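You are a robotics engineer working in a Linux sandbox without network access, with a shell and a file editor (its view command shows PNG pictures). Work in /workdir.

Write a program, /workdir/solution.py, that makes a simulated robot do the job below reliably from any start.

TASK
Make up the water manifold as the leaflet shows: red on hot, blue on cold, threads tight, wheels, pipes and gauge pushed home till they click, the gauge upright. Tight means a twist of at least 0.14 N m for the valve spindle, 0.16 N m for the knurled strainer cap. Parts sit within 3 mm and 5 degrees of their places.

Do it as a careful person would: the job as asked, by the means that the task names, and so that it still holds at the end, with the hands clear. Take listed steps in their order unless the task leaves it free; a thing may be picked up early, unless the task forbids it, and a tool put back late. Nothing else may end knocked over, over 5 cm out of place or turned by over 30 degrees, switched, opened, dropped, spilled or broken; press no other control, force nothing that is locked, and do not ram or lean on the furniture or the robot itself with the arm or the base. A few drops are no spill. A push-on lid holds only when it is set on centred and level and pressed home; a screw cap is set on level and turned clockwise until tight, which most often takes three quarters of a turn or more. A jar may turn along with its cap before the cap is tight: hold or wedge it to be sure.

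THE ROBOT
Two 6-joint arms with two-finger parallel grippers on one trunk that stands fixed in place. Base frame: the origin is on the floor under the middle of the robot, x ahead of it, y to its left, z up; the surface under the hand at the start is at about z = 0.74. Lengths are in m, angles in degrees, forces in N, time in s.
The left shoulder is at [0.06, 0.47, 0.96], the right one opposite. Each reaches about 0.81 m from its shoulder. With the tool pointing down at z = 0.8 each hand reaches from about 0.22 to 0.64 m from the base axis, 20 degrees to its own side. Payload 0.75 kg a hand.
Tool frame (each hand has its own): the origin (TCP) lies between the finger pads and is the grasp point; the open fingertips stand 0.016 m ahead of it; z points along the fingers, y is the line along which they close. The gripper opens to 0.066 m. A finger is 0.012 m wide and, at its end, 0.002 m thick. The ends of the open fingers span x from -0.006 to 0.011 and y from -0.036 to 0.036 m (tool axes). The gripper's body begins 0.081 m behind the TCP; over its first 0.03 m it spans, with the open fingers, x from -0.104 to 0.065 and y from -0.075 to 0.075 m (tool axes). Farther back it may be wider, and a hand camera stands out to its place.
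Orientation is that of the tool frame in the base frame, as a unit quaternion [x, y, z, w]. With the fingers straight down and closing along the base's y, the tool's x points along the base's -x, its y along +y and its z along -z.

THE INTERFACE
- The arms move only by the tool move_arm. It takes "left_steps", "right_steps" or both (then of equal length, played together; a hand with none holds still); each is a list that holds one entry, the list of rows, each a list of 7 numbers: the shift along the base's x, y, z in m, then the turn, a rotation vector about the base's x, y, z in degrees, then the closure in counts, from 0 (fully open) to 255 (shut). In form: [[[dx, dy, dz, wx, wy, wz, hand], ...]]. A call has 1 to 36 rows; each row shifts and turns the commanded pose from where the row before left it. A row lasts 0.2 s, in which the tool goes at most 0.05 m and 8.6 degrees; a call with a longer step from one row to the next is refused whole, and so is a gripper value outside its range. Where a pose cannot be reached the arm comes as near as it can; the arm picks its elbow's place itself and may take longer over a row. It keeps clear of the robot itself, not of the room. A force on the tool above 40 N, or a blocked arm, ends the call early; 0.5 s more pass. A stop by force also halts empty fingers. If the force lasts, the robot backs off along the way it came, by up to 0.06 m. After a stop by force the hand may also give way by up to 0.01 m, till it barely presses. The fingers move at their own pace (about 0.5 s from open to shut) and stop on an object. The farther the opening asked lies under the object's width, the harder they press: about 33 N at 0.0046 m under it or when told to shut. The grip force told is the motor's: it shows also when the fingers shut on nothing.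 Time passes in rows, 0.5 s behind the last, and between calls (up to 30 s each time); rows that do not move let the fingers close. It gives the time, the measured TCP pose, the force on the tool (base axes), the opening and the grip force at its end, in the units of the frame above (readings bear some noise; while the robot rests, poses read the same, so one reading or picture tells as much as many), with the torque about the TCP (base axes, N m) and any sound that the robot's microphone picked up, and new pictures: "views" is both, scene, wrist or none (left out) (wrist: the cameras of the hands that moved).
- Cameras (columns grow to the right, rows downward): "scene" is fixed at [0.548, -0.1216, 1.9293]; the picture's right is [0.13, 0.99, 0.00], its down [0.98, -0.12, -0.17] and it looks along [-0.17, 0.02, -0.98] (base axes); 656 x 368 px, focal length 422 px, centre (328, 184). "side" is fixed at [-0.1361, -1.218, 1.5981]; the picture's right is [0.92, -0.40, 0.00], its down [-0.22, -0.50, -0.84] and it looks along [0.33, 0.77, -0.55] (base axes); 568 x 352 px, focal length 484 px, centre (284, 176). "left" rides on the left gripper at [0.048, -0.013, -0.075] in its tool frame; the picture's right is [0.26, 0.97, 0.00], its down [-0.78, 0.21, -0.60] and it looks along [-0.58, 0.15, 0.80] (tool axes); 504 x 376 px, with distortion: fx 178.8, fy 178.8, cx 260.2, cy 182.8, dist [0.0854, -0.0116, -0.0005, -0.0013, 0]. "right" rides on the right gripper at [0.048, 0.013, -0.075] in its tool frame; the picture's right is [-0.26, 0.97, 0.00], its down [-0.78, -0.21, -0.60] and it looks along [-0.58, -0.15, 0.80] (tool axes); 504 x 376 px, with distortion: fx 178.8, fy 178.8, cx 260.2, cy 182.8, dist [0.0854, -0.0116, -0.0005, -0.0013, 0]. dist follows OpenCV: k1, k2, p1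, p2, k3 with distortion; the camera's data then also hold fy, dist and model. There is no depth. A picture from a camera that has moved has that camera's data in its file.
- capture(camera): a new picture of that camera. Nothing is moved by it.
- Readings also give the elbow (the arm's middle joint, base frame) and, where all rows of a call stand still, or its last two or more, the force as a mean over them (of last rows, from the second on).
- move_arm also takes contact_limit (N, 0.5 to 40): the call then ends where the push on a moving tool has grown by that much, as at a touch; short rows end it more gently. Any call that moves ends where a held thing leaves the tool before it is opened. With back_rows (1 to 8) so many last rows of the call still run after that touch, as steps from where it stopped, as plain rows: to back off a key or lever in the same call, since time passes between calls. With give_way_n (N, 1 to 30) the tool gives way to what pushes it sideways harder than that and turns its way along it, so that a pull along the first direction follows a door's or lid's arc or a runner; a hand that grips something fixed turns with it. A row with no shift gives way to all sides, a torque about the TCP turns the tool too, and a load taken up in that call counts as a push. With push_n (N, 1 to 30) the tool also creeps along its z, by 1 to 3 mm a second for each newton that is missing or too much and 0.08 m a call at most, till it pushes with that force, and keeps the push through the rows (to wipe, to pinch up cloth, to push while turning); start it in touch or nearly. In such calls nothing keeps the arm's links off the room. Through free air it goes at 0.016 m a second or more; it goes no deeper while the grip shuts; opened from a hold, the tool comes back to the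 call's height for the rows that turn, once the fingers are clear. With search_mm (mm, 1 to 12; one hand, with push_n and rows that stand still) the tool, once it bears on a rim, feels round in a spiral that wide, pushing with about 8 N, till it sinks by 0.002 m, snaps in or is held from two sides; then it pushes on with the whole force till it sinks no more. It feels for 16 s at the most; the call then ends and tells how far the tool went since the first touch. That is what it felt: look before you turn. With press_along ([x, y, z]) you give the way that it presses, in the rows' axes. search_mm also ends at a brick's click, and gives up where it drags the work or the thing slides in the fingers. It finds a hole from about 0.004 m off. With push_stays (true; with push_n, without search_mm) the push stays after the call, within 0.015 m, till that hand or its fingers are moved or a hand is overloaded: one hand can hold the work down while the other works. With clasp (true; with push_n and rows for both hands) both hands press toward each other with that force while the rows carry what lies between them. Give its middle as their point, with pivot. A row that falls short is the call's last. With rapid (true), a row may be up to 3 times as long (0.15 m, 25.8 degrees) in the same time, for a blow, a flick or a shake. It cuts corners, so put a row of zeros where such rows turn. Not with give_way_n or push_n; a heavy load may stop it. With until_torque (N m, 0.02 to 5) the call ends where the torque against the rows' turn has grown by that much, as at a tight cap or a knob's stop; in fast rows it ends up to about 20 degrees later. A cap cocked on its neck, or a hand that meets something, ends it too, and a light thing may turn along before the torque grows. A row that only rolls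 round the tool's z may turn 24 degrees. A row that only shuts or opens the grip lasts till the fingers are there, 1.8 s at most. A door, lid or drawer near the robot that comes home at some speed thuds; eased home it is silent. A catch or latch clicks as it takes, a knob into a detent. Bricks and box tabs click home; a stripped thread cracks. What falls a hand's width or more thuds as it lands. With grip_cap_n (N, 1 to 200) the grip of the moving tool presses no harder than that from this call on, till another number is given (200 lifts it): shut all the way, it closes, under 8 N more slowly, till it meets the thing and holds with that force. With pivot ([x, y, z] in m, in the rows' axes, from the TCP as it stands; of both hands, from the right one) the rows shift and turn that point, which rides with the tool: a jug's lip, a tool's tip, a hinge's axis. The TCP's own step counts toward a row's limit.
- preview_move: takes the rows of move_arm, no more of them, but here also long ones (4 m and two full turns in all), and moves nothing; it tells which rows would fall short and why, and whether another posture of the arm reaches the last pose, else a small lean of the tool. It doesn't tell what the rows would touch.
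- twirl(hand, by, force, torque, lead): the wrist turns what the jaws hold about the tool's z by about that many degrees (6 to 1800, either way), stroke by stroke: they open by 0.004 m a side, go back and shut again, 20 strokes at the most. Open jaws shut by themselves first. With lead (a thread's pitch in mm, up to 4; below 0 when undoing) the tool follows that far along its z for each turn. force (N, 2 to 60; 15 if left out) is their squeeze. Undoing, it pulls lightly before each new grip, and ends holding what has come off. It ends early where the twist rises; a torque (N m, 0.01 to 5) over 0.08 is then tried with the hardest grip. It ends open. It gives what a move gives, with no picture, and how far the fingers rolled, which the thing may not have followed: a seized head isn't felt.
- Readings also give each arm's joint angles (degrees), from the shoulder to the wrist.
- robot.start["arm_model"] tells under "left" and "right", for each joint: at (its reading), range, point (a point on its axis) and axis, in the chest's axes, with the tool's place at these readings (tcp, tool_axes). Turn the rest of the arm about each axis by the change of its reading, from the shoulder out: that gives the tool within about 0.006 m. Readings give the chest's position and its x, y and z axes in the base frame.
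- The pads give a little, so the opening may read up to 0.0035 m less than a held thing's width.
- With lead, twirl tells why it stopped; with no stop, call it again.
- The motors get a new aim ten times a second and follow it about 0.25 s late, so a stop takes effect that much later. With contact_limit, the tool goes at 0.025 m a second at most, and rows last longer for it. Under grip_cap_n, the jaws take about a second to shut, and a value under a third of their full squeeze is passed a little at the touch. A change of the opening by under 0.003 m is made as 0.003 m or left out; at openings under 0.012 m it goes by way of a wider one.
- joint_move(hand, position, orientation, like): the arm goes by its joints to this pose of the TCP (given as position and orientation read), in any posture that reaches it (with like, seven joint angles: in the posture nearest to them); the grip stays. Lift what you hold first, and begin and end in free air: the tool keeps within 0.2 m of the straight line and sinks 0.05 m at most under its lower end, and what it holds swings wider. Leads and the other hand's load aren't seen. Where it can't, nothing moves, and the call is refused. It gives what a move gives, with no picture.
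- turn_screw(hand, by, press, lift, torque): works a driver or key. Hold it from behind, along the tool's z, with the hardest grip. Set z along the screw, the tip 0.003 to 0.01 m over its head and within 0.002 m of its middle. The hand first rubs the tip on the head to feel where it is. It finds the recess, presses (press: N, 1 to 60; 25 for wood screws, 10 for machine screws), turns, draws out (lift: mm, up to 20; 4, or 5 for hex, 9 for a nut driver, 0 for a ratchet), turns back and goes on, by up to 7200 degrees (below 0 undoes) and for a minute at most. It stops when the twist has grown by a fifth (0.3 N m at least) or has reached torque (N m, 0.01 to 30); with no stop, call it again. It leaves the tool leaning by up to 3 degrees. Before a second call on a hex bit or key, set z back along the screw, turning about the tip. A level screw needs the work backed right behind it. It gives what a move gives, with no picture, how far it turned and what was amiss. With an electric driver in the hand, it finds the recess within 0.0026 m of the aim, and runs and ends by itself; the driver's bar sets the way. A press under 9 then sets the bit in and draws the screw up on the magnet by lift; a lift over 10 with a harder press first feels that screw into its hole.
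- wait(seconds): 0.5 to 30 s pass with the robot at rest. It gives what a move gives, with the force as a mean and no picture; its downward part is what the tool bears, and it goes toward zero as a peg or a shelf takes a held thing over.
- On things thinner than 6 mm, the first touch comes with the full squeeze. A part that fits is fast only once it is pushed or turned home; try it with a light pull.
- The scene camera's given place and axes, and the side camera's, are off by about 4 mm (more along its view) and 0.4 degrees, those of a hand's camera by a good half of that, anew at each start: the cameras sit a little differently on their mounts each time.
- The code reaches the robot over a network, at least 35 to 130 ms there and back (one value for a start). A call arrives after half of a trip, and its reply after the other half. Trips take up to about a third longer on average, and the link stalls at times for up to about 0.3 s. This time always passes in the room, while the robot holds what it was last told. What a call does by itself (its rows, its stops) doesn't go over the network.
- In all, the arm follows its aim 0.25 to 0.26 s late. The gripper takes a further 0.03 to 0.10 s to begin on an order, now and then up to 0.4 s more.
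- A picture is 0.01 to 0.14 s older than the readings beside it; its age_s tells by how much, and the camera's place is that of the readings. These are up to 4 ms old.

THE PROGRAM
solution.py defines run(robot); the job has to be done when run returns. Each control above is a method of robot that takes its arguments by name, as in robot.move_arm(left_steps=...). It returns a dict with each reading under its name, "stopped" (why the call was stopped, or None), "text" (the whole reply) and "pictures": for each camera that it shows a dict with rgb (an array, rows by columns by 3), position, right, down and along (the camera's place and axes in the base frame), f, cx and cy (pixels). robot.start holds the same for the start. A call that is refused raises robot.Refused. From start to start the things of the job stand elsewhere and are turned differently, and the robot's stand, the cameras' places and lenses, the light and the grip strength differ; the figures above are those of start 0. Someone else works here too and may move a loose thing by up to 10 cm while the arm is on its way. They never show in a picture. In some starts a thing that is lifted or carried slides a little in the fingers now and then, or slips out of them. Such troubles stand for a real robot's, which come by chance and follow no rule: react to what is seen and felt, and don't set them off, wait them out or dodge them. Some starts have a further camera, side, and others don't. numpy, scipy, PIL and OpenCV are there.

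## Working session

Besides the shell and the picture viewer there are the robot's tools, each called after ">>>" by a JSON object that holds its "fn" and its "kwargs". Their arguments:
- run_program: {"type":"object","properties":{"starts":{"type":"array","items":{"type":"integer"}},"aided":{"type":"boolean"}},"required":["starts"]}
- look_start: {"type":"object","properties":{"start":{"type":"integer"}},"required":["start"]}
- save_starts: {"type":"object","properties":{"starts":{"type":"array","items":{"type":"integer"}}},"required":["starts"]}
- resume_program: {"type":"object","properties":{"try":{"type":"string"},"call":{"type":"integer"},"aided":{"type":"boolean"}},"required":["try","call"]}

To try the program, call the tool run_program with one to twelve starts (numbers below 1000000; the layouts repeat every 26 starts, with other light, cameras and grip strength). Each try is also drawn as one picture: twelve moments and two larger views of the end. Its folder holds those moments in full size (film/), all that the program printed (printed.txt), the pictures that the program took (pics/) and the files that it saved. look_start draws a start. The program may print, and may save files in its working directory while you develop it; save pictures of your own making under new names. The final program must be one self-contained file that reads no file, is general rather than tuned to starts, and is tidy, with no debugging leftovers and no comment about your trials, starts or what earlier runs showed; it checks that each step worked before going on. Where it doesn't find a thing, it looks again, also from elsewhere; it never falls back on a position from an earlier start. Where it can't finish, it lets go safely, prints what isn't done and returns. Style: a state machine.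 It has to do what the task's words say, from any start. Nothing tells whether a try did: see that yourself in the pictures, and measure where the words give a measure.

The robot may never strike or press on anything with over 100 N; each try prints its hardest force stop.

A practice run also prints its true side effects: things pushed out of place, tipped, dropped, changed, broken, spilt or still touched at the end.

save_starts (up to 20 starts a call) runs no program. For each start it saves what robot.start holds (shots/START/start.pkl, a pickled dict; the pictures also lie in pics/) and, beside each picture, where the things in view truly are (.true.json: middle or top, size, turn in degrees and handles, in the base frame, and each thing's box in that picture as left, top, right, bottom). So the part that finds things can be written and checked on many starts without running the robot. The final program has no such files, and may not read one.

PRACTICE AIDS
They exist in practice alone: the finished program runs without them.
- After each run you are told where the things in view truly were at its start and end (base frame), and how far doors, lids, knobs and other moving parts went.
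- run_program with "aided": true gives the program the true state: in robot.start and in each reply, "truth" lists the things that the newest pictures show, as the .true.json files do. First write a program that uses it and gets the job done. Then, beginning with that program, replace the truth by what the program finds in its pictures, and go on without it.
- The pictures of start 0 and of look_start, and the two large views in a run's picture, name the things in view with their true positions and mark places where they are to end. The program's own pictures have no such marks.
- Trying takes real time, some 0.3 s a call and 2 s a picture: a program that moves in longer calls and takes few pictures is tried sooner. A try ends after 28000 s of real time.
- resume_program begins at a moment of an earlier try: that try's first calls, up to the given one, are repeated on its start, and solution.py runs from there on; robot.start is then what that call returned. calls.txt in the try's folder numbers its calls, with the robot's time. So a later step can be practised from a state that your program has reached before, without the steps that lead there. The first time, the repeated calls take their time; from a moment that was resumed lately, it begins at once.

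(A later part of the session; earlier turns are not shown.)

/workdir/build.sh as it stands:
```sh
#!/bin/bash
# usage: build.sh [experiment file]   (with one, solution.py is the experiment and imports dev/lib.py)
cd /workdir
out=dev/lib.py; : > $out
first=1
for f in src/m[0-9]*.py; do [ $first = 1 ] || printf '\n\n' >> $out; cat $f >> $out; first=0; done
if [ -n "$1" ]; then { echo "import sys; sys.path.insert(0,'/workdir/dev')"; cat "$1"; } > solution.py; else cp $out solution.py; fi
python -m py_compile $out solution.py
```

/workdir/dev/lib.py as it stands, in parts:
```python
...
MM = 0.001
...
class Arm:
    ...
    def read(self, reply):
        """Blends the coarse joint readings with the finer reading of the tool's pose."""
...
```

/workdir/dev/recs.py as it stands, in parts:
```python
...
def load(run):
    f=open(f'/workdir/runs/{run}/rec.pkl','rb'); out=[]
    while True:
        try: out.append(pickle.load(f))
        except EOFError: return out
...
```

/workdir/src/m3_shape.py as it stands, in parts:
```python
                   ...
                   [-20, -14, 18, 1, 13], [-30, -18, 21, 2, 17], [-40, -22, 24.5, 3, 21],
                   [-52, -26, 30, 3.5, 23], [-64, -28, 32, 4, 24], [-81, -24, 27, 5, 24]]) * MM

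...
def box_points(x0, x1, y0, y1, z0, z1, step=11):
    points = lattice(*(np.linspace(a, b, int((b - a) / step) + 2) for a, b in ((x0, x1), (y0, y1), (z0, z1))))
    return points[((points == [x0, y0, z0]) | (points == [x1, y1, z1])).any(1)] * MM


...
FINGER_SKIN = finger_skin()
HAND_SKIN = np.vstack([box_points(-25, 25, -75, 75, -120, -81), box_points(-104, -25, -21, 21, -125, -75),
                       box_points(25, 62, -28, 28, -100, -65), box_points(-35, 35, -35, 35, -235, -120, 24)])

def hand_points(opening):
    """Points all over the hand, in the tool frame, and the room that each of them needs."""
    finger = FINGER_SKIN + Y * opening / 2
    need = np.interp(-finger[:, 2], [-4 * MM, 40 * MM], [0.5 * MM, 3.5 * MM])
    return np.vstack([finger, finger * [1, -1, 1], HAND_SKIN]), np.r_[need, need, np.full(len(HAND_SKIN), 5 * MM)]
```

```bash
cd /workdir; cat src/m7_plan.py; ls dev exp
```

```text
# ---------------------------------------------------------------- planning

HAND_CAMERA = np.array([48, 0, -75]) * MM
CLEAR_SIGHT = unit([-0.3, 0, 1])
STAGE = np.array([0.34, 0, TABLE_Z])
STAND = Shape([Solid(0, 830, rectangle(-200, 205, -620, 620))] + [Solid(0, 1000, 75, (60, y, 0)) for y in (-470, 470)],
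              500)


class Terrain:
    """The height of whatever stands on the bench, grown by several margins to tell clearances quickly."""

    CELL, LOW, SIZE = 2 * MM, np.array([0.0, -0.9]), np.array([500, 900])
    MARGINS = np.array([0, 2, 4, 8, 14, 24], np.float32) * MM

    def __init__(self, things):
        top = np.full(self.SIZE, TABLE_Z, np.float32)
        for shape, pose in things + [(STAND, Pose())]:
            for solid, planes in zip(shape.solids, shape.planes):
                self.add(top, pose.apply(solid.corners()), planes[:, :3] @ pose.R.T, planes[:, 3], pose.p)
        self.levels = np.stack([cv2.dilate(top, disc(round(m / self.CELL))) for m in self.MARGINS], -1)

    def cells(self, points):
        return np.clip(np.round((points[..., :2] - self.LOW) / self.CELL).astype(int), 0, self.SIZE - 1)

    def add(self, top, corners, normals, offsets, origin):
        (i0, j0), (i1, j1) = self.cells(corners.min(0)), self.cells(corners.max(0)) + 1
        places = self.LOW + lattice(np.arange(i0, i1), np.arange(j0, j1)) * self.CELL
        slope = np.where(np.abs(normals[:, 2]) < 1e-6, 1e-6, normals[:, 2])
        z = (offsets + 0.4 * MM + normals @ origin - places @ normals[:, :2].T) / slope
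        roof, floor = z[:, slope > 0].min(1), z[:, slope < 0].max(1)
        patch = top[i0:i1, j0:j1]
        np.maximum(patch, np.where(roof > floor, roof, 0).reshape(patch.shape), out=patch, casting='unsafe')

    def clearance(self, points):
        cells = self.cells(points)
        above = points[..., 2:].astype(np.float32) - self.levels[cells[..., 0], cells[..., 1]]
        return np.minimum(above, self.MARGINS).max(-1)

    def slack(self, tools, opening):
        """How much more room than they need the fingertips have, and the rest of the hand."""
        points, need = hand_points(opening)
        spare = self.clearance(tools.apply(points)) - need
        tips = points[:, 2] > -8 * MM
        return spare[..., tips].min(-1), spare[..., ~tips].min(-1)


def strain(q):
    """The cost of a posture: a straight elbow or wrist and joints near their ends make the arm imprecise."""
    q = np.degrees(q)
    room = np.minimum(q - np.degrees(JOINT_MIN), np.degrees(JOINT_MAX) - q).min(-1)
    cost = sum(np.maximum(short, 0) ** 2 for short in (
        (58 - q[..., 2]) / 13, (26 - np.abs(q[..., 4])) / 7, (14 - room) / 4,
        (np.abs(q[..., 4]) - 85) / 10, (np.abs(q[..., 3]) - 100) / 50, (q[..., 2] - 150) / 8))
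    bad = np.isnan(cost) | (q[..., 2] < 28) | (np.abs(q[..., 4]) < 9) | (room < 6)
    return np.where(bad, np.inf, cost)


def reach_cost(side, sweeps):
    """For each row of tool poses: the strain of going through them, and the posture to begin in."""
    q = postures(side, sweeps)
    jump = np.abs(np.diff(q, axis=-3)).max((-3, -1), initial=0)
    cost = np.where(jump < 45 * DEG, strain(q).max(-2), np.inf)
    return cost.min(-1), np.where(cost[..., :1] <= cost[..., 1:], q[..., 0, 0, :], q[..., 0, 1, :])


def room_cost(terrain, sweeps, opening):
    """For each row of tool poses: the cost of how near the hand comes to things."""
    cost = []
    for i in range(0, len(sweeps.p), 100):
        tips, rest = (np.maximum(spare.min(1), 0) for spare in terrain.slack(sweeps[i:i + 100], opening))
        cost.append(np.where(tips * rest > 0, 2 * np.exp(-tips / (2 * MM)) + 6 * np.exp(-rest / (5 * MM)), np.inf))
    return np.concatenate(cost + [np.zeros(0)])


def sweep_cost(side, sweeps, terrain, opening):
    cost, q = reach_cost(side, sweeps)
    possible = np.isfinite(cost)
    cost[possible] += room_cost(terrain, sweeps[possible], opening)
    return cost, q


def slant_cost(tools):
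    """The cost of a hand that leans far, or has one finger lower than the other."""
    lean, tilt = angle_between(tools.axis, -Z) / DEG, np.arcsin(np.minimum(np.abs(tools.R[..., 2, 1]), 1)) / DEG
    return np.where((lean < 72) & (tilt < 51), (np.maximum(lean - 35, 0) / 20) ** 2 + (tilt / 25) ** 2, np.inf)


def way_back(tools):
    """The way up that keeps a gripped thing midway between the fingers."""
    across = tools.R[..., 1]
    return unit(Z - across * across[..., 2:])


def approach(tools, heights=(0.06, 0.025, 0)):
    return stack([tools.shifted(way_back(tools) * height) for height in heights], tools.p.ndim - 1)


def widened(width, margin):
    return min(width + margin, MAX_OPENING)


class Choice:
    """A planned use of one arm: its cost, the posture to begin in, and what else belongs to it."""

    def __init__(self, cost=np.inf, side=None, q=None, **details):
        self.cost, self.side, self.q = float(cost), side, q
        self.__dict__.update(details)

    def __bool__(self):
        return bool(np.isfinite(self.cost))


def cheapest(choices):
    return min(choices, key=lambda choice: choice.cost, default=Choice())


def pick_costs(side, kind, pose, terrain, count=None):
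    """For each of a kind's grips on a part at this pose: the cost, the posture and the opening to come in with."""
    tools, widths = pose @ kind.grasps[:count], kind.widths[:count]
    cost, q = reach_cost(side, approach(tools))
    cost += slant_cost(tools) + kind.costs[:count]
    room, openings = np.full(len(cost), np.inf), np.zeros(len(cost))
    for width in np.unique(widths):
        for margin, extra in ((18 * MM, 0), (9 * MM, 2)):
            k = np.flatnonzero((widths == width) & np.isfinite(cost) & (room > 2 + extra))
            tried = room_cost(terrain, approach(tools[k], (0.025, 0)), widened(width, margin)) + extra
            openings[k[tried < room[k]]] = widened(width, margin)
            room[k] = np.minimum(room[k], tried)
    return cost + room, q, openings


def seating_costs(side, job, manifold, terrain, grasps):
    """For each grip and each spin of the part: the cost of taking it into its seat, and the posture above it."""
    kind = job.kind
    depths = np.array([-0.03, 0, kind.home if kind.fixing == 'click' else kind.entry + 2 * MM])
    sweeps = manifold @ job.at(depths, SPINS[:, None]) @ grasps[:, None, None]
    flat = Pose(sweeps.p.reshape(-1, 3, 3), sweeps.R.reshape(-1, 3, 3, 3))
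    cost, q = sweep_cost(side, flat, terrain, widened(kind.hold.width, 12 * MM))
    return (cost + slant_cost(flat[:, 0])).reshape(-1, len(SPINS)), q.reshape(-1, len(SPINS), 6)


def spin_costs(kind):
    askew = np.abs(wrap(SPINS - DIAL_UPRIGHT))
    return (2 * (askew > 0.01) + askew) * (kind is GAUGES)


def fitting_costs(side, job, manifold, terrain):
    """The cost of fitting the part with each of the grips that serve for that."""
    n = len(SPINS)
    table = seating_costs(side, job, manifold, terrain, job.kind.hold.grasps[::n])[0]
    return 1.5 * (table[:, (np.arange(n)[:, None] + np.arange(n)) % n] + spin_costs(job.kind)).min(2).ravel()


def plan_direct(kind, pose, terrain, fitting):
    """The best grip that takes a part from this pose into its seat."""
    choices = []
    for side in SIDES:
        cost, q, openings = pick_costs(side, kind, pose, terrain, len(fitting[side]))
        k = (cost + fitting[side]).argmin()
        choices.append(Choice(cost[k] + fitting[side][k], side, q[k], grip=k, opening=openings[k], direct=True))
    return cheapest(choices)


def staging_poses(kind, terrain, fitting, tumbled):
    """Ways to lay a part on a free spot within both arms' reach, and the cost of fitting it from there."""
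    spots = STAGE + lattice(np.arange(-0.04, 0.1, 0.02), np.arange(-0.24, 0.25, 0.02), [0])
    size = np.linalg.norm(kind.shape.corners - kind.shape.middle, axis=1).max()
    rings = np.arange(0, size + 0.05, 0.01)
    around = spots[:, None, None] + np.array([raised(polygon(32, r), 2 * MM) for r in rings])
    free = np.minimum.accumulate(terrain.clearance(around).min(2) > 1 * MM, axis=1).sum(1) - len(rings)
    rank, chosen = np.linalg.norm(spots - STAGE, axis=1) - 0.08 * free, []
    for _ in range(6):
        chosen.append(spots[rank.argmin()])
        rank[np.linalg.norm(spots - chosen[-1], axis=1) < 0.05] += 0.2
    rests = kind.rests if tumbled else kind.rests[:1]
    poses = [kind.resting(rest, np.repeat(chosen, len(SPINS), 0), np.tile(SPINS, len(chosen))) for rest in rests]
    poses = Pose(np.vstack([pose.p for pose in poses]), np.vstack([pose.R for pose in poses]))
    onward = np.full(len(poses.p), 40.0)
    for side in SIDES:
        grips = np.flatnonzero(np.isfinite(fitting[side]))
        tools = poses[:, None] @ kind.grasps[grips]
        cost = reach_cost(side, tools[:, :, None])[0] + slant_cost(tools) + kind.costs[grips] + fitting[side][grips]
        onward = np.minimum(onward, cost.min(1, initial=np.inf))
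    return poses, onward + np.tile(np.repeat(0.2 * np.arange(len(chosen)), len(SPINS)), len(rests))


def plan_laying(side, kind, grasp, width, terrain, fitting, staging):
    """The best pose to lay a held part in."""
    poses, onward = staging
    tools = poses.shifted(Z * 1.5 * MM) @ grasp
    cost, q = sweep_cost(side, approach(tools, (0.05, 0)), terrain, widened(width, 12 * MM))
    cost += slant_cost(tools)
    order = [k for k in np.argsort(cost + onward)[:5] if np.isfinite(cost[k])]
    return cheapest(Choice(cost[k] + min(40, plan_direct(kind, poses[k], terrain, fitting).cost), side, q[k],
                           pose=poses[k]) for k in order)


def is_tumbled(kind, pose):
    return abs(angle_between(pose.axis, Z) / DEG - kind.rests[0][0]) > 30


def plan_relay(kind, pose, terrain, fitting):
    """The best grip that takes a part from this pose to one from which it can be fitted."""
    staging = poses, onward = staging_poses(kind, terrain, fitting, is_tumbled(kind, pose))
    rough = []
    for side in SIDES:
        cost, q, openings = pick_costs(side, kind, pose, terrain)
        for k in np.argsort(cost)[:min(60, np.isfinite(cost).sum())]:
            tools = poses @ kind.grasps[k]
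            laying = (reach_cost(side, tools[:, None])[0] + slant_cost(tools) + onward).min()
            rough.append(Choice(cost[k] + laying, side, q[k], grip=k, opening=openings[k], direct=False, pick=cost[k]))
    best = sorted(filter(None, rough), key=lambda choice: choice.cost)[:3]
    for choice in best:
        grasp, width = kind.grasps[choice.grip], kind.widths[choice.grip]
        choice.cost = 3 + choice.pick + plan_laying(choice.side, kind, grasp, width, terrain, fitting, staging).cost
    return cheapest(best)


def plan_fetch(bench, job, fitting):
    """Which loose part to take for the job, and how: straight to its seat, or first to a better place."""
    parts = [(part, Terrain(bench.things(part))) for part in bench.loose if part.kind is job.kind]
    choices = []
    for planner in (plan_direct, plan_relay):
        if cheapest(choices).cost > 9:
            for part, terrain in parts:
                choices.append(planner(job.kind, part.pose, terrain, fitting))
                choices[-1].part = part
    return cheapest(choices)


def stroke_tools(centre, azimuths, lean, roll):
    axes = tool_axes(azimuths, lean, roll)
    return Pose(centre - axes @ pad_point(), axes)


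def plan_strokes(centre, width, terrain, spans):
    """The best arc for turning what stands upright at the centre; spans are clockwise, in degrees."""
    lean, roll, start = np.radians(lattice(range(0, 61, 5), (0, 180), range(0, 360, 10))).T
    choices = []
    for side in SIDES:
        for span in spans:
            along = np.radians(np.linspace(0, span, int(abs(span) / 20) + 2))
            arcs = stroke_tools(centre, start[:, None] - along, lean[:, None], roll[:, None])
            for margin, extra in ((20 * MM, 0), (13 * MM, 2)):
                cost, q = sweep_cost(side, arcs, terrain, widened(width, margin))
                cost += extra + 2 * (lean / (45 * DEG)) ** 2 + 0.3 * roll + 3 * (1 - span / spans[0])
                k = cost.argmin()
                choices.append(Choice(cost[k], side, q[k], lean=lean[k], roll=roll[k], start=start[k],
                                      span=span * DEG, opening=widened(width, margin)))
    return cheapest(choices)


def aimed(targets, axes, distances):
    """Tool poses whose camera sees the targets just past the fingertips."""
    return Pose(targets - (axes @ (HAND_CAMERA + distances[:, None] * CLEAR_SIGHT)[..., None])[..., 0], axes)


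def plan_view(target, slant, terrain, active, used=()):
    """A posture that shows the target from near, at about this slant from above, and not from a used place."""
    tries = lattice(np.radians(range(0, 360, 15)), np.radians([5, 20, 35, 50, 62]), np.radians([0, 90, 180, 270]),
                    [0.15, 0.18, 0.22])
    tools = aimed(target, tool_axes(*tries.T[:3]), tries[:, 3])
    eyes = tools.apply(HAND_CAMERA[None])[:, 0]
    sight = target + unit(eyes - target)[:, None] * np.arange(0.03, 0.14, 0.005)[:, None]
    taste = ((angle_between(eyes - target, Z) / DEG - slant) / 15) ** 2 + 25 * tries[:, 3]
    taste += 6 * np.exp(-np.maximum(terrain.clearance(sight).min(1), -10 * MM) / (8 * MM))
    for eye in used:
        taste += 8 * np.exp(-(np.linalg.norm(eyes - eye, axis=1) / 0.08) ** 2)
    choices = []
    for side in SIDES:
        cost, q = reach_cost(side, tools[:, None])
        near = np.argsort(cost + taste)[:200]
        cost = (cost + taste)[near] + room_cost(terrain, tools[near, None].shifted(-Z * 0.015), MAX_OPENING)
        choices.append(Choice(cost.min() + 1.5 * (side != active), side, q[near[cost.argmin()]]))
    return cheapest(choices)


def calibration_postures(side, manifold, terrain, count):
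    """Postures as unlike each other as can be that all show the manifold; the first is the plainest."""
    tries = lattice(np.arange(-330, 1, 55) * MM, np.radians(range(-80, 81, 20)), np.radians([10, 25, 40, 55]),
                    np.radians(range(-120, 181, 60)), [0.17, 0.21])
    tools = aimed(manifold.apply(tries[:, :1] * Y + Z * 0.06), tool_axes(*tries.T[1:4]), tries[:, 4])
    cost, q = reach_cost(side, tools[:, None])
    safe = (cost < 3) & (tools.p[:, 2] > TABLE_Z + 0.125) & (tools.p[:, 0] < manifold.p[0] + 0.02)
    safe[safe] = np.isfinite(room_cost(terrain, tools[safe, None].shifted(-Z * 0.035), MAX_OPENING))
    tries, q, cost = tries[safe], q[safe], cost[safe]
    oddness = 10 * np.abs(tries[:, 0] + 0.165) + np.abs(tries[:, 3]) - 10 * tries[:, 4] + cost + np.abs(q[:, 3])
    chosen = [oddness.argmin()]
    while len(chosen) < count:
        apart = np.linalg.norm((q[:, None] - q[chosen]) * [2, 2, 2, 1, 1.5, 0.5], axis=2).min(1)
        chosen.append((apart - 0.1 * cost).argmax())
    return list(q[chosen])


def parking(side):
    return inverse(side, Pose([0.22, 1.1 * SHOULDER[side][1], 1.03], tool_axes(0, 10 * DEG)), np.zeros(6))


def route(side, start, goal, terrain, opening, load):
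    """Stations from one posture to another between which the hand and its load (points) keep clear."""
    lift = np.radians([0, -7, 4, 0, 0, 0])
    points, need = hand_points(opening)
    points, need = np.vstack([points[::2], load]), np.r_[need[::2], np.zeros(len(load))]

    def spare(q):
        return (terrain.clearance(forward(side, q).apply(points)) - need).min(-1)

    ends = spare(np.array([start, goal]))
    best = -np.inf, None
    for up, down in sorted(lattice(range(6), range(6)).tolist(), key=lambda k: sum(k) + 0.1 * abs(k[0] - k[1])):
        stations = [start + up * lift] * bool(up) + [goal + down * lift] * bool(down) + [goal]
        way = np.vstack([np.linspace(a, b, int(np.abs(b - a).max() / (2 * DEG)) + 3)
                         for a, b in zip([start] + stations, stations)])
        places = forward(side, way).p
        eased = [end - 3 * MM + 0.15 * np.linalg.norm(places - p, axis=1) for end, p in zip(ends, places[[0, -1]])]
        margin = (spare(way) - np.minimum(np.minimum(*eased), 18 * MM)).min()
        if margin >= 0:
            return stations
        best = max(best, (margin, stations), key=lambda b: b[0])
    if best[0] < -12 * MM:
        raise Trouble(f'no free way for the {side} arm')
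    return best[1]
dev:
G1.pkl
G2.pkl
G3.pkl
__pycache__
ba.py
ba2.py
ba3.py
d1.txt
dims.py
dims2.py
dv.py
edge.py
fr.py
fr2.py
fr3.py
fr4.py
fr5.py
fr6.py
grip.py
hand.pkl
kc.py
kin.py
lab.py
lib.py
mani.py
rec.pkl
recs.py
st_cal0.pkl
st_cap.pkl
st_captight.pkl
st_chov.pkl
st_gauge.pkl
st_ghov.pkl
st_hov0.pkl
st_in0.pkl
st_mesh.pkl
st_phov.pkl
st_pipe.pkl
st_wheel.pkl
st_whov.pkl
t1.py
t2.py
t3.py
t4.py
t5.py
t6.py
t7.py
tdet.py
thand.py
thand2.py
thard.py
tpick.py
tplan.py
truthy.py
util.py
views.pkl
views2.pkl
views3.pkl

exp:
common.py
e1.py
e10.py
e11.py
e2.py
e3.py
e4.py
e5.py
e6.py
e7.py
e8.py
e9.py
rec.py
```

```bash
cd /workdir; cat dev/lab.py; cat dev/tpick.py dev/thard.py dev/truthy.py
```

```text
import pickle, time, sys, re
from truthy import *
np.set_printoptions(precision=1,suppress=True,linewidth=200)
class Recorder:
    def __init__(s,robot,n=0):
        s._r=robot; s.start=robot.start; s.Refused=robot.Refused; s._f=open('rec.pkl','wb'); s.n=n; pickle.dump(('start',{},robot.start),s._f); s.truth=robot.start.get('truth',[])
    def __getattr__(s,name):
        def call(**k):
            s.n+=1
            try: r=getattr(s._r,name)(**k)
            except s.Refused as e:
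                s.n-=1; pickle.dump((name,k,str(e)),s._f); print('  refused',name,str(e)[:150]); raise
            s.last=r; pickle.dump((name,k,r),s._f); s._f.flush()
            if r.get('truth'): s.truth=r['truth']
            return r
        return call
KNOWN=('t:','left_','right_','chest','left joints','right joints','stops so far')
def extra(r): return [l[:230] for l in r['text'].split('\n') if not l.startswith(KNOWN)]
def safe(f,*a,**k):
    try: return f(*a,**k)
    except Trouble as e: print('  trouble',e)
def park_q(side): return inverse(side,Pose(SHOULDER[side]*[0,1.1,0]+[0.22,0,1.03],tool_axes(0,10*DEG)),np.zeros(6))
class Lab:
    def __init__(s,robot,state=None):
        if state:
            d=pickle.load(open(state,'rb')); s.__dict__.update(d); s.robot=Recorder(robot,d['n'])
            for a in s.arms.values(): a.robot=s.robot
            return
        s.robot=Recorder(robot); s.arms={k:Arm(s.robot,k) for k in SIDES}; s.things=[]; s.skip=None; s.load=np.zeros((0,3))
        for a in s.arms.values(): a.swing(park_q(a.side))
        r=s.robot.capture(camera='scene'); pic=r['pictures']['scene']; s.cal=Calibration(s.arms,find_manifold(View(pic,given_pose(pic)))); s.note(r)
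    def note(s,r): s.things=[(t['name'],shape_of(t),truth_pose(t)) for t in r['truth'] if shape_of(t)]
    def save(s,name):
        s.robot.wait(seconds=0.5); d=dict(s.__dict__); d.pop('robot'); d['n']=s.robot.n
        for a in s.arms.values(): a.robot=None; a.reply=None
        pickle.dump(d,open(f'/workdir/dev/st_{name}.pkl','wb'))
        for a in s.arms.values(): a.robot=s.robot
        print('saved',name,'at call',s.robot.n)
    def terrain(s):
        return Terrain([(STAND,Pose()),(MANIFOLD,s.cal.manifold)]+[(sh,p) for k,(n,sh,p) in enumerate(s.things) if k!=s.skip])
    def transit(s,a,q):
        for st in route(a.side,a.q+a.offset,q,s.terrain(),a.opening,s.load): a.swing(st-a.offset)
    def look(s,a):
        r=s.robot.capture(camera=a.side); v=s.cal.view(a,r['pictures'][a.side]); v.truth=r.get('truth',[]); return v
    def park(s,a): s.transit(a,park_q(a.side))
    def calibrate(s,a,n=7):
        c=lattice(np.arange(-330,1,55)*MM,np.radians(np.arange(-80,81,20)),np.radians([10,25,40,55]),np.radians([-120,-60,0,60,120,180]),[0.17,0.21])
        A=tool_axes(*c.T[1:4]); tgt=s.cal.manifold.apply(np.c_[0*c[:,0],c[:,0],0*c[:,0]+0.06])
        tools=Pose(tgt-(A@(np.array([0.048,0,-0.075])+c[:,4:]*unit([-0.3,0,1]))[...,None])[...,0],A)
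        cost,q=reach_cost(a.side,tools[:,None]); ok=(cost<3)&(tools.p[:,2]>0.865)&(tools.p[:,0]<s.cal.manifold.p[0]+0.02)
        ok[ok]=np.isfinite(room_cost(s.terrain(),tools[ok][:,None].shifted(-Z*0.035),0.066))
        c,q,cost=c[ok],q[ok],cost[ok]; w=np.array([2,2,2,1,1.5,.5])
        k=np.argmin(np.abs(c[:,0]+0.165)*10+np.abs(c[:,3])-c[:,4]*10+cost+np.abs(q[:,3])); chosen=[k]
        for _ in range(n-1): chosen.append(np.argmax(np.linalg.norm((q[:,None]-q[chosen])*w,axis=2).min(1)-0.1*cost))
        last=chosen.pop(0); out=[]
        while True:
            s.transit(a,q[last]); old=s.cal.manifold; f=s.cal.sight(s.look(a)); P=np.array([0,c[last,0],.06])
            out.append(None if f is None else (round(f.score,2),f.count,round(norm(f.pose.apply(P)-old.apply(P))*1000,1)))
            if not chosen: break
            last=min(chosen,key=lambda k:np.abs(q[k]-q[last]).max()); chosen.remove(last)
        print(a.side,out,np.degrees(a.offset),s.cal.x[s.cal.span(a.side)][6:9]*1000)
    def find(s,name,p): return min((k for k,t in enumerate(s.things) if name in t[0]),key=lambda k:norm(s.things[k][2].p-p))
    def true(s,name,p,cam='scene'):
        ts=[t for t in s.robot.capture(camera=cam)['truth'] if name in t['name']]
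        if not ts: return None
        t=min(ts,key=lambda t:norm(np.array(t['centre'])-p)); return t['centre'],t['yaw'],t['tilt']
    def refit(s,v,shape,pose,r=8):
        maps=edge_maps(v,1.2); sm=v.outline(shape,pose); sh=lattice(np.arange(-r,r+.1,1),np.arange(-r,r+.1,1),[0])*MM
        P=pose.shifted(sh[edge_scores(v,maps,sm,pose,pose.apply(sm[:,:3])+sh[:,None]).argmax()])
        return fit_edges([v],shape,P,doubt_of([3,3,1],[.5,.5,4]),others=[(MANIFOLD,s.cal.manifold)])
    def plan(s,a,k,z,width,thetas,leans,seat,spins=np.arange(0,360,15),depth=0.012):
        """grasp in the part frame, posture at the pick, spin at the seat, posture there"""
        s.skip=k; T=s.terrain(); part=s.things[k][2]
        c=lattice(np.radians(thetas),np.radians(leans),[0,np.pi]); A=tool_axes(*c.T); G=Pose(Z*z*MM-A@PAD,A); tools=part@G
        back=s.back(tools); c1,q1=sweep_cost(a.side,stack([tools.shifted(back*h) for h in (.06,.025,0)]+[tools.shifted(Z*.04)],1),T,width+0.018)
        best=(np.inf,)
        for i in np.argsort(c1)[:60]:
            if not np.isfinite(c1[i]): break
            at=seat@Pose(np.zeros(3),rot_z(np.radians(spins)))@G[i]
            c2,q2=sweep_cost(a.side,stack([at.shifted(seat.axis*h) for h in (.03,0,-depth)],1),T,width+0.008); j=c2.argmin()
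            tot=c1[i]+2*c2[j]+s.taste(c[i])
            if tot<best[0]: best=(tot,G[i],q1[i],spins[j]*DEG,q2[j],c[i]/DEG,c1[i],c2[j])
        if len(best)>1: print('plan',best[5],'spin',best[3]/DEG,round(best[6],1),round(best[7],1),best[2]/DEG,best[4]/DEG); return best[1:5]
    def taste(s,c): return c[2] if s.things[s.skip][1] is not PIPE else -c[2]
    def back(s,tools):
        y=tools.R[...,1]; return unit(Z-y*y[...,2:])
    def pick(s,a,k,G,q,width):
        s.skip=None; name,shape,part=s.things[k]; a.grip(width+0.018); s.transit(a,q); s.skip=k
        for h in (.025,0):
            f=s.refit(s.look(a),shape,part,8 if h else 2); print(' seen',round(f.score,2),(f.pose.p-part.p)*1000); part=f.pose
            tool=part@G
            if not h: a.go(tool.shifted(s.back(tool)*.005))
            a.go(tool.shifted(s.back(tool)*h),gain=0.7)
        print(' miss',(a.tool.p-tool.p)*1000); a.grip(0,grip_cap_n=200); before=a.tool; print(' open',a.opening,a.reply[a.side+'_grasp_force'])
        s.held=before.inv()@part; s.shape=shape; s.load=s.held.apply(shape.corners); a.go(a.tool.shifted(Z*.04))
    def inhand(s,a,v,others=(),wide=True):
        P=a.tool@s.held; c=P.apply((s.shape.low+s.shape.high)/2)
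        f=fit_edges([v],s.shape,P,doubt_of([2,2,2],[3,4,3],a.tool.R),(4,3,2,1.5,1,1) if wide else (2,1.5,1,1),others=others); d=difference(f.pose,P); s.held=a.tool.inv()@f.pose
        print(' inhand',round(f.score,2),f.count,d[:3]*1000,d[3:]/DEG); return f
    def aligned(s,a,seat,spin,wide=False):
        """tool pose that puts the held part on the seat's mouth"""
        v=s.look(a); f=s.inhand(a,v,[(MANIFOLD,s.cal.manifold)],wide)
        m=fit_edges([v],MANIFOLD,s.cal.manifold,s.cal.wobble(v,1,0.4),(4,3,2,1.5,1,1),[(s.shape,f.pose)]); S=m.pose@seat; s.M=m.pose
        print(' mani',round(m.score,2),m.count,(S.p-(s.cal.manifold@seat).p)*1000,'part in seat',S.local(f.pose.p)*1000,'tilt',round(angle_between(S.axis,f.pose.axis)/DEG,1)); s.view=v; s.fits=(f.pose,m.pose)
        pickle.dump((v,s.shape,f.pose,m.pose),open(f'al{s.robot.n}.pkl','wb'))
        return Pose(S.p,shortest_turn(f.pose.axis,S.axis)@f.pose.R)@s.held.inv(),S
    def hover(s,a,seat,spin,q,hs=(.012,.004)):
        s.inhand(a,s.look(a)); s.load=s.held.apply(s.shape.corners)
        S=s.cal.manifold@seat; tool=S@Pose(Z*.03,rot_z(spin))@s.held.inv(); s.transit(a,inverse(a.side,tool,q))
        for h in hs:
            goal,S=s.aligned(a,seat,spin); a.go(goal.shifted(S.axis*h),step=0.008)
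        return s.aligned(a,seat,spin)
def push_offset(a,force,point):
    return jacobian(a.side,a.q+a.offset,point)[:3].T@force/STIFFNESS
def say(a,tag,ref=None):
    r=a.reply or {}; print(tag,'p',(a.tool.p-(0 if ref is None else ref.p))*1000,'' if ref is None else to_vector(a.tool.R@ref.R.T)/DEG,'F',a.force,'Tz %.2f'%a.torque[2],'op %.1f'%(a.opening*1000),extra(r) if r else '')
def press(a,path,force,point_of=None,**o):
    qs=a.joints_along(path); cs=a.commands_along(qs)
    a.play([c+jacobian(a.side,q+a.offset,None if point_of is None else t.apply(point_of))[:3].T@force/STIFFNESS for c,q,t in zip(cs,qs,path)],**o)
def show(files,name='a',half=0.045,size=420):
    from recs import crop,grid,Image
    ims=[]
    for f in files:
        v,shape,P,M=pickle.load(open(f,'rb')); im,pr=crop(v,P.p,half,size)
        for sh,po,ot,col in ((shape,P,(MANIFOLD,M),(0,255,0)),(MANIFOLD,M,(shape,P),(255,0,255))):
            for u in pr(po.apply(v.outline(sh,po,[ot])[:,:3])): cv2.circle(im,tuple(np.round(u*8).astype(int).tolist()),8,col,-1,cv2.LINE_AA,3)
        ims.append(Image.fromarray(im))
    grid(ims,3).save(f'/workdir/v/{name}.png')
def stroke_plan(L,a,P,width,phase=None,span=120,leans=range(0,61,10)):
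    c=lattice(np.radians(list(leans)),[0,np.pi],np.radians(np.arange(0,360,10)) if phase is None else phase+np.radians(np.arange(0,360,60)))
    A=tool_axes(c[:,2,None]-np.radians(np.arange(0,span+1,10)),c[:,0,None],c[:,1,None]); tools=Pose(P-A@PAD,A)
    cost,q=sweep_cost(a.side,tools,L.terrain(),width+0.012); k=cost.argmin(); print('stroke',c[k]/DEG,round(cost[k],1),q[k]/DEG); return tools[k],q[k]

def resume(robot,name,n=None):
    L=Lab(robot,f'/workdir/dev/st_{name}.pkl')
    if n is not None:
        L.robot.n=n; r=L.robot.wait(seconds=0.5); L.load=np.zeros((0,3)); L.skip=None
        for a in L.arms.values(): a.read(r); a.command=None
    return L
from tplan import *
def best(B,p):
    T=Terrain(B.things(p)); r=[]
    for side in SIDES:
        c,q,o=pick_costs(side,p.kind,p.pose,T); k=c.argmin(); t=p.pose@p.kind.grasps[k]
        r.append((c[k],side[0],'w%.0f lean%.0f az%.0f tilt%.0f q3=%.0f q5=%.0f'%(p.kind.widths[k]*1000,angle_between(t.axis,-Z)/DEG,heading(t.axis)/DEG,np.arcsin(t.R[2,1])/DEG,q[k][2]/DEG,q[k][4]/DEG)))
    return min(r)
for s in map(int,sys.argv[1:]):
    B=true_bench(s)
    for p in B.loose:
        m=B.manifold.local(p.middle)*1000
        if m[0]<-90 and -420<m[1] or p.kind.shape is PIPE: continue
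        now=best(B,p); last=max(i for i,j in enumerate(B.jobs) if j.kind is p.kind)
        for j in B.jobs[:last]: j.pose=j.at(j.kind.home)
        later=best(B,p)
        for j in B.jobs: j.pose=None
        if later[0]>6: print(s,p.kind.name,m[:2].round(),'now %.1f'%now[0],*now[1:],'| later %.1f'%later[0],flush=True)
from tplan import *
import lib
HARD=[(0,94,-79),(2,79,-245),(5,70,-87),(10,101,22),(15,102,-74),(16,70,-124),(19,64,-196),(24,64,-160),(25,80,-210),(10,37,-209),(18,66,-269),(21,40,-220),(21,42,-64),(25,72,-283)]
def explore(B,p,tilts,z,tip,q3min):
    T=Terrain(B.things(p)); c=lattice(np.radians(np.arange(-130,131,4)),np.radians(np.arange(20,73,3)),np.radians([0,180]),np.radians(tilts))
    A=tool_axes(c[:,0],c[:,1],c[:,2]+c[:,3]); tools=Pose(p.pose.apply(Z*z*MM)-A@pad_point(tip),A); pts,need=hand_points(widened(p.kind.hold.width,.009)); res=[]
    for side in SIDES:
        q=postures(side,tools); ok=((q[...,2]>q3min*DEG)&(np.abs(q[...,4])>6*DEG)).any(1); k=np.flatnonzero(ok)
        if not len(k): continue
        sp=np.vstack([T.clearance(tools[k[i:i+200]].apply(pts))-need for i in range(0,len(k),200)]); j=sp.min(1).argmax(); w=pts[sp[j].argmin()]
        res.append((round(sp[j].min()*1000,1),side[0],(c[k[j]]/DEG).round(),'tilt %.0f q3 %.0f q5 %.0f'%(np.arcsin(A[k[j]][2,1])/DEG,np.nanmax(q[k[j],:,2])/DEG,np.nanmax(q[k[j],:,4])/DEG),(w*1000).round(),(B.manifold.local(tools[k[j]].apply(w))*1000).round()))
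    return max(res,key=lambda r:r[0])
if __name__=='__main__':
  for s,x,y in HARD[:9]:
    B=true_bench(s); p=min(B.loose,key=lambda p:norm(B.manifold.local(p.middle)[:2]*1000-[x,y])); z=38 if p.kind is GAUGES else 15
    for tl in ([0],[-30,-20,-10,10,20,30]): print(s,p.kind.name[-5:],x,y,*explore(B,p,tl,z,6,22))
from lib import *
def truth_pose(t):
    c=np.array(t['centre']); y=t['yaw']*DEG; h=t['size'][2]
    R=rot_z(y)@rot_x(t['tilt']*DEG)
    return Pose(c-R[:,2]*h/2,R)
SH={'spindle':SPINDLE,'wheel':WHEEL,'mesh':STRAINER,'cap':CAP,'gauge':GAUGE,'pipe':PIPE}
def shape_of(t): return next((s for k,s in SH.items() if k in t['name']),None)
```

```bash
cd /workdir; cat dev/tplan.py; cat dev/thand.py; cat dev/tdet.py; cat dev/recs.py; cat exp/e11.py exp/e10.py; python - <<'E'
import json
print(json.dumps(json.load(open('shots/0/pics/'+sorted(__import__('os').listdir('shots/0/pics'))[0]))))
E
ls shots/0/pics
```

```text
from tdet import *
import sys
def true_bench(s):
    v,B,d=scene_bench(s); M=B.manifold; B.board=M@Pose([-.130,-.515,0])
    B.loose=[Part(kind_of(t),truth_pose(t),1,True) for t in d if kind_of(t)]
    B.rack=[(CRADLE,Pose(p.pose.p*[1,1,0]+Z*.754,p.pose.R)) for p in B.loose if p.kind.shape is PIPE]
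    return B
def sim(s):
    B=true_bench(s); out=[]; t0=time.time(); worst=0
    for job in B.jobs:
        T=Terrain(B.things()); fitting={k:fitting_costs(k,job,B.manifold,T) for k in SIDES}; txt=job.kind.name.split()[-1][:2]+':'
        for _ in range(3):
            c=plan_fetch(B,job,fitting)
            if not c: txt+='NONE'+str([min(f) for f in fitting.values()]); break
            txt+='%s%s%.0f'%(c.side[0].upper(),'' if c.direct else '~',c.cost if c.direct else c.pick)
            if c.direct: B.loose.remove(c.part); break
            T=Terrain(B.things(c.part)); k=job.kind
            l=plan_laying(c.side,k,k.grasps[c.grip],k.widths[c.grip],T,fitting,staging_poses(k,T,fitting,False)); c.part.pose=l.pose
        if job.kind.fixing=='thread':
            sp=job.kind is SPINDLES; P=(B.manifold@job.at(job.kind.home)).apply(Z*(.0255 if sp else .017))
            c=plan_strokes(P,0.027 if sp else 0.04,Terrain(B.things()),(180,120,60)); txt+='/%s%.0f(%.0f,%.0f)'%(c.side[0].upper(),c.cost,c.lean/DEG,c.span/DEG) if c else '/NONE'
        job.pose=job.at(job.kind.home); out.append(txt)
    print(s,'%.0fs'%(time.time()-t0),*out,flush=True)
if __name__=='__main__':
    for s in map(int,sys.argv[1:]): sim(s)
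import sys
from recs import *
D=pickle.load(open('hand.pkl','rb')); ims=[]
for v,T,op in D:
    im,pr=crop(v,T.apply(-Z*.07),0.135,440,0.5)
    if len(sys.argv)>1:
        for u in pr(T.apply(hand_points(op)[0])): cv2.circle(im,tuple(np.round(u*8).astype(int).tolist()),5,(0,255,0),-1,cv2.LINE_AA,3)
    cv2.putText(im,str((unit(T.local(v.pose.p)+Z*.07)).round(2)),(2,14),0,.45,(255,255,0)); ims.append(im)
grid(ims,3,'/workdir/v/a.png')
from recs import *
from truthy import *
import time
KINDS=[SPINDLES,*WHEELS.values(),STRAINERS,CAPS,GAUGES,*PIPES.values()]
def kind_of(t):
    n=t['name']; c=n.split()[0]
    return SPINDLES if 'spindle' in n else WHEELS[c] if 'wheel' in n else PIPES[c] if 'pipe' in n else STRAINERS if 'mesh' in n else CAPS if 'cap' in n else GAUGES if 'gauge' in n else None
def judge(found,tr,tol):
    hit=[];false=[];left=[t for t in tr if kind_of(t)]
    for p in found:
        m=[t for t in left if kind_of(t) is p.kind and norm(p.middle-t['centre'])<tol]
        if m: left.remove(m[0]); hit.append((p,m[0]))
        else: false.append(p)
    return hit,false,left
def scene_bench(s):
    pic=start(s)['pictures']['scene']; v=View(pic,given_pose(pic)); M0=find_manifold(v); d=truth(s)
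    P=[t['centre'] for t in d if 'pipe' in t['name']]; M=Pose([P[0][0]+0.1775,min(p[1] for p in P)-0.0815,0.74])
    v.pose=M@M0.inv()@v.pose; B=Bench(Calibration({},M)); B.board=find_board(v,M); B.leaflet=find_leaflet(v,M); return v,B,d
if __name__=='__main__':
    for s in range(26):
        t0=time.time(); v,B,d=scene_bench(s); M=B.manifold; t1=time.time()
        found=Search(v,B).parts(KINDS,0.15); hit,false,left=judge(found,d,0.012)
        L=B.leaflet[0] if B.leaflet else None
        print(s,'%.1f %.1f'%(t1-t0,time.time()-t1),'board',None if not B.board else (M.local(B.board.p)[:2]*1000).round(),'leaf',L and (round(np.degrees(heading(L[1].R[:,0]))),"%.2f %.2f"%(L[0].solids[0].z1,L[1].apply(Y*.21)[0]-M.p[0])),'worst',sorted('%.2f%s'%(p.score,p.kind.name[:3]) for p,t in hit)[:3],'false',len(false),['%.2f%s'%(p.score,p.kind.name[:3]) for p in false][:4],'miss',[t['name'][-7:] for t in left])
from dv import *
def load(run):
    f=open(f'/workdir/runs/{run}/rec.pkl','rb'); out=[]
    while True:
        try: out.append(pickle.load(f))
        except EOFError: return out
class FakeRobot:
    def __init__(s,start): s.start=start
def views_of(run):
    """calibrated wrist views with truth, scene views, calibration"""
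    R=load(run); x,p,Rm=pickle.load(open(f'/workdir/runs/{run}/cal.pkl','rb'))
    arms={s:Arm(FakeRobot(R[0][2]),s) for s in SIDES}
    cal=Calibration(arms,Pose(p,Rm)); cal.x=x; cal.manifold=nudged(cal.first,x[:6])
    for s,a in arms.items(): a.offset=x[cal.span(s)][:6].copy()
    out=[];scenes=[]
    for i,(n,k,r) in enumerate(R):
        if not isinstance(r,dict): continue
        if 'left_position' in r:
            for a in arms.values(): a.read(r)
        for c,pic in r.get('pictures',{}).items():
            if c in SIDES: v=cal.view(arms[c],pic); out.append(v)
            elif c=='scene': v=View(pic,given_pose(pic)); scenes.append(v)
            else: continue
            v.truth=r.get('truth',[]); v.call=i; v.run=run
    return out,scenes,cal
RUNS=['011_start0','012_start4','012_start6','012_start10','012_start21']
def crop(v,p,half_m,size=240,gamma=0.8):
    c=v.project(p); h=half_m/norm(p-v.pose.p)*v.focal[0]
    A=np.array([[2*h/size,0,c[0]-h],[0,2*h/size,c[1]-h]])
    im=cv2.warpAffine((255*(v.rgb/255.)**gamma).astype(np.uint8),A,(size,size),flags=cv2.INTER_CUBIC|cv2.WARP_INVERSE_MAP)
    return im,(lambda P:(v.project(P)-(c-h))*size/(2*h))
import pickle
from truthy import *
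from lab import Lab,Recorder
def run(robot):
    L=Lab(robot,'/workdir/dev/st_cal0.pkl'); l,r=L.arms['left'],L.arms['right']; out=[]
    for a in (l,r): a.swing(parking(a.side))
    P=np.array([.40,-.10,.90]); k=0
    for az,lean,op in ((0,0,.066),(90,0,.066),(-90,0,.066),(45,0,.066),(135,0,.066),(90,60,.066),(90,0,0),(0,0,0),(90,60,0)):
        r.grip(op); T=Pose(P+Z*.06*(lean>0),tool_axes(az*DEG,lean*DEG)); q=inverse('right',T,r.q)
        if q is None: print('no',az); continue
        r.swing(q-r.offset)
        tgt=r.tool.apply(-Z*.07)
        if k==0 or lean:
            A=tool_axes(-90*DEG,105*DEG,np.pi); A=tool_axes(-80*DEG,75*DEG,0)
            t=aimed(tgt,A[None],np.array([.27]))[0]; ql=inverse('left',t,l.q); print(ql/DEG if ql is not None else None); l.swing(ql-l.offset)
        v=L.look(l); out.append((v,r.tool,r.opening)); k+=1
    pickle.dump(out,open('/workdir/dev/hand.pkl','wb'))
from lab import *
def run(robot):
    L=resume(robot,'gauge')
    a=L.arms['left']; L.note(L.robot.capture(camera='scene')); seat=L.seat=Pose(np.array([OUTLET_X,0,45])*MM,TOWARD_ROBOT); k=L.find('red pipe',np.array([.4,.187,.75]))
    G,q1,spin,q2=L.plan(a,k,92,0.021,[90,270],[60,70,80,90],L.cal.manifold@seat,depth=0.025)
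    L.pick(a,k,G,q1,0.021); print('held',L.true('pipe',a.tool.p,'left'), (a.tool@L.held).apply(Z*.053))
    g,S=L.hover(a,seat,spin,q2,hs=(.012,.004,.003)); L.goal,L.S=g,S; print('held',L.true('pipe',a.tool.p,'left'), (a.tool@L.held).apply(Z*.053)*1000); L.save('phov'); n=S.axis
    a.follow([g.shifted(n*h*MM) for h in (2,0,-2)]); say(a,'in',g)
    for F in (1,1,2,4,8,12,16,20):
        z=(a.tool.p-g.p)@n; press(a,[g.shifted(n*(z-2*MM))]*2,-n*F,L.held.p); say(a,f'F{F}',g); print(L.true('pipe',a.tool.p,'left'))
{"position": [0.3142, 0.1969, 1.131], "right": [-0.2555, 0.9668, 0.0091], "down": [0.781, 0.2008, 0.5913], "along": [0.5698, 0.1582, -0.8064], "f": 178.8, "cx": 260.2, "cy": 182.8, "fy": 178.8, "dist": [0.0854, -0.0116, -0.0005, -0.0013, 0], "model": "radial", "age_s": 0.113}
000_left.json
000_left.png
000_left.true.json
000_right.json
000_right.png
000_right.true.json
000_scene.json
000_scene.png
000_scene.true.json
000_side.json
000_side.png
000_side.true.json
```

View /workdir/v/a.png

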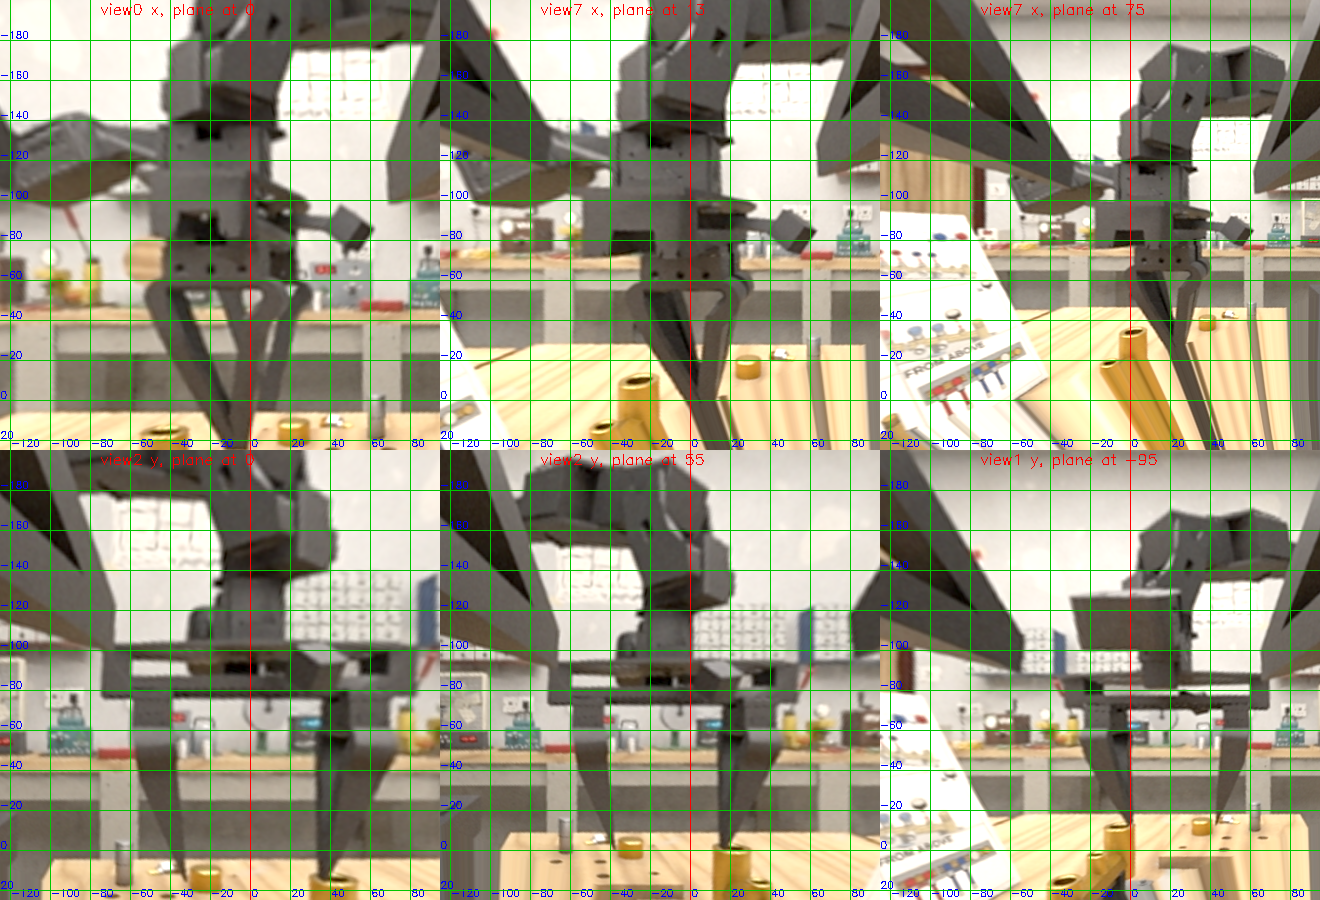

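View /workdir/start0/pics/000_scene.png

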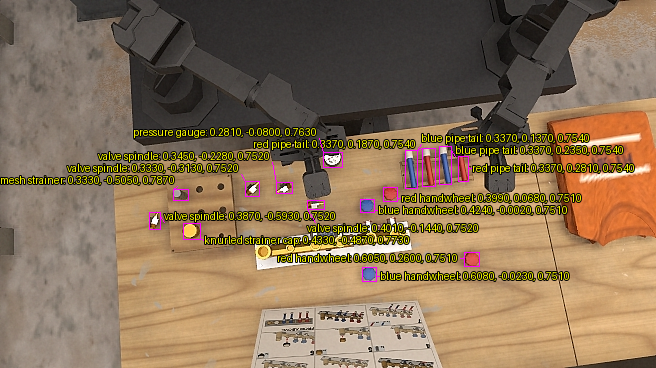

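```bash
cd /workdir; python - <<'E'
import re
s=open('src/m3_shape.py').read()
old=s[s.index("HAND_SKIN = np.vstack"):s.index("def hand_points")]
new='''HAND_SKIN = np.vstack([box_points(-18, 15, -75, 75, -104, -81), box_points(15, 45, -28, 28, -101, -84),
                       box_points(42, 65, -23, 23, -96, -72), box_points(-115, -20, -23, 23, -140, -100, 15),
                       box_points(-32, 32, -35, 35, -235, -104, 20)])


'''
s=s.replace(old,new)
s=s.replace("[-52, -26, 30, 3.5, 23], [-64, -28, 32, 4, 24], [-81, -24, 27, 5, 24]]) * MM","[-52, -26, 30, 3.5, 23], [-60, -25, 29, 4, 23], [-81, -19, 22, 4, 23]]) * MM")
open('src/m3_shape.py','w').write(s)
E
./build.sh exp/e11.py; cd dev; export OMP_NUM_THREADS=1 OPENBLAS_NUM_THREADS=1; python thand.py 1; (python tpick.py $(seq 0 12) > /tmp/a.txt &  python tpick.py $(seq 13 25) > /tmp/b.txt; wait); cat /tmp/a.txt /tmp/b.txt
```

```text
0 blue wheel [ 94. -79.] now inf l w36 lean15 az-150 tilt0 q3=nan q5=nan | later inf
2 gauge [  79. -245.] now inf l w49 lean15 az-34 tilt0 q3=nan q5=nan | later inf
4 spindle [ -66. -127.] now 7.4 r w46 lean46 az20 tilt-6 q3=65 q5=35 | later 7.4
5 gauge [ 70. -87.] now inf l w49 lean15 az60 tilt0 q3=nan q5=nan | later inf
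10 spindle [  37. -209.] now inf l w25 lean90 az-106 tilt90 q3=nan q5=nan | later inf
10 red wheel [101.  22.] now inf l w36 lean15 az-146 tilt0 q3=nan q5=nan | later inf
15 red wheel [102. -74.] now inf l w36 lean15 az-115 tilt0 q3=nan q5=nan | later inf
16 red wheel [  70. -124.] now inf l w36 lean15 az18 tilt0 q3=nan q5=nan | later inf
18 spindle [  66. -269.] now inf l w25 lean90 az100 tilt90 q3=nan q5=nan | later inf
19 gauge [  64. -196.] now inf l w49 lean15 az88 tilt0 q3=nan q5=nan | later inf
21 spindle [ 42. -64.] now inf l w25 lean90 az95 tilt90 q3=nan q5=nan | later inf
21 spindle [  40. -220.] now inf l w25 lean90 az157 tilt90 q3=nan q5=nan | later inf
24 red wheel [  64. -160.] now inf l w36 lean15 az78 tilt0 q3=nan q5=nan | later inf
25 spindle [  72. -283.] now inf l w25 lean90 az-165 tilt90 q3=nan q5=nan | later inf
25 gauge [  80. -210.] now inf l w49 lean15 az-9 tilt0 q3=nan q5=nan | later inf
```

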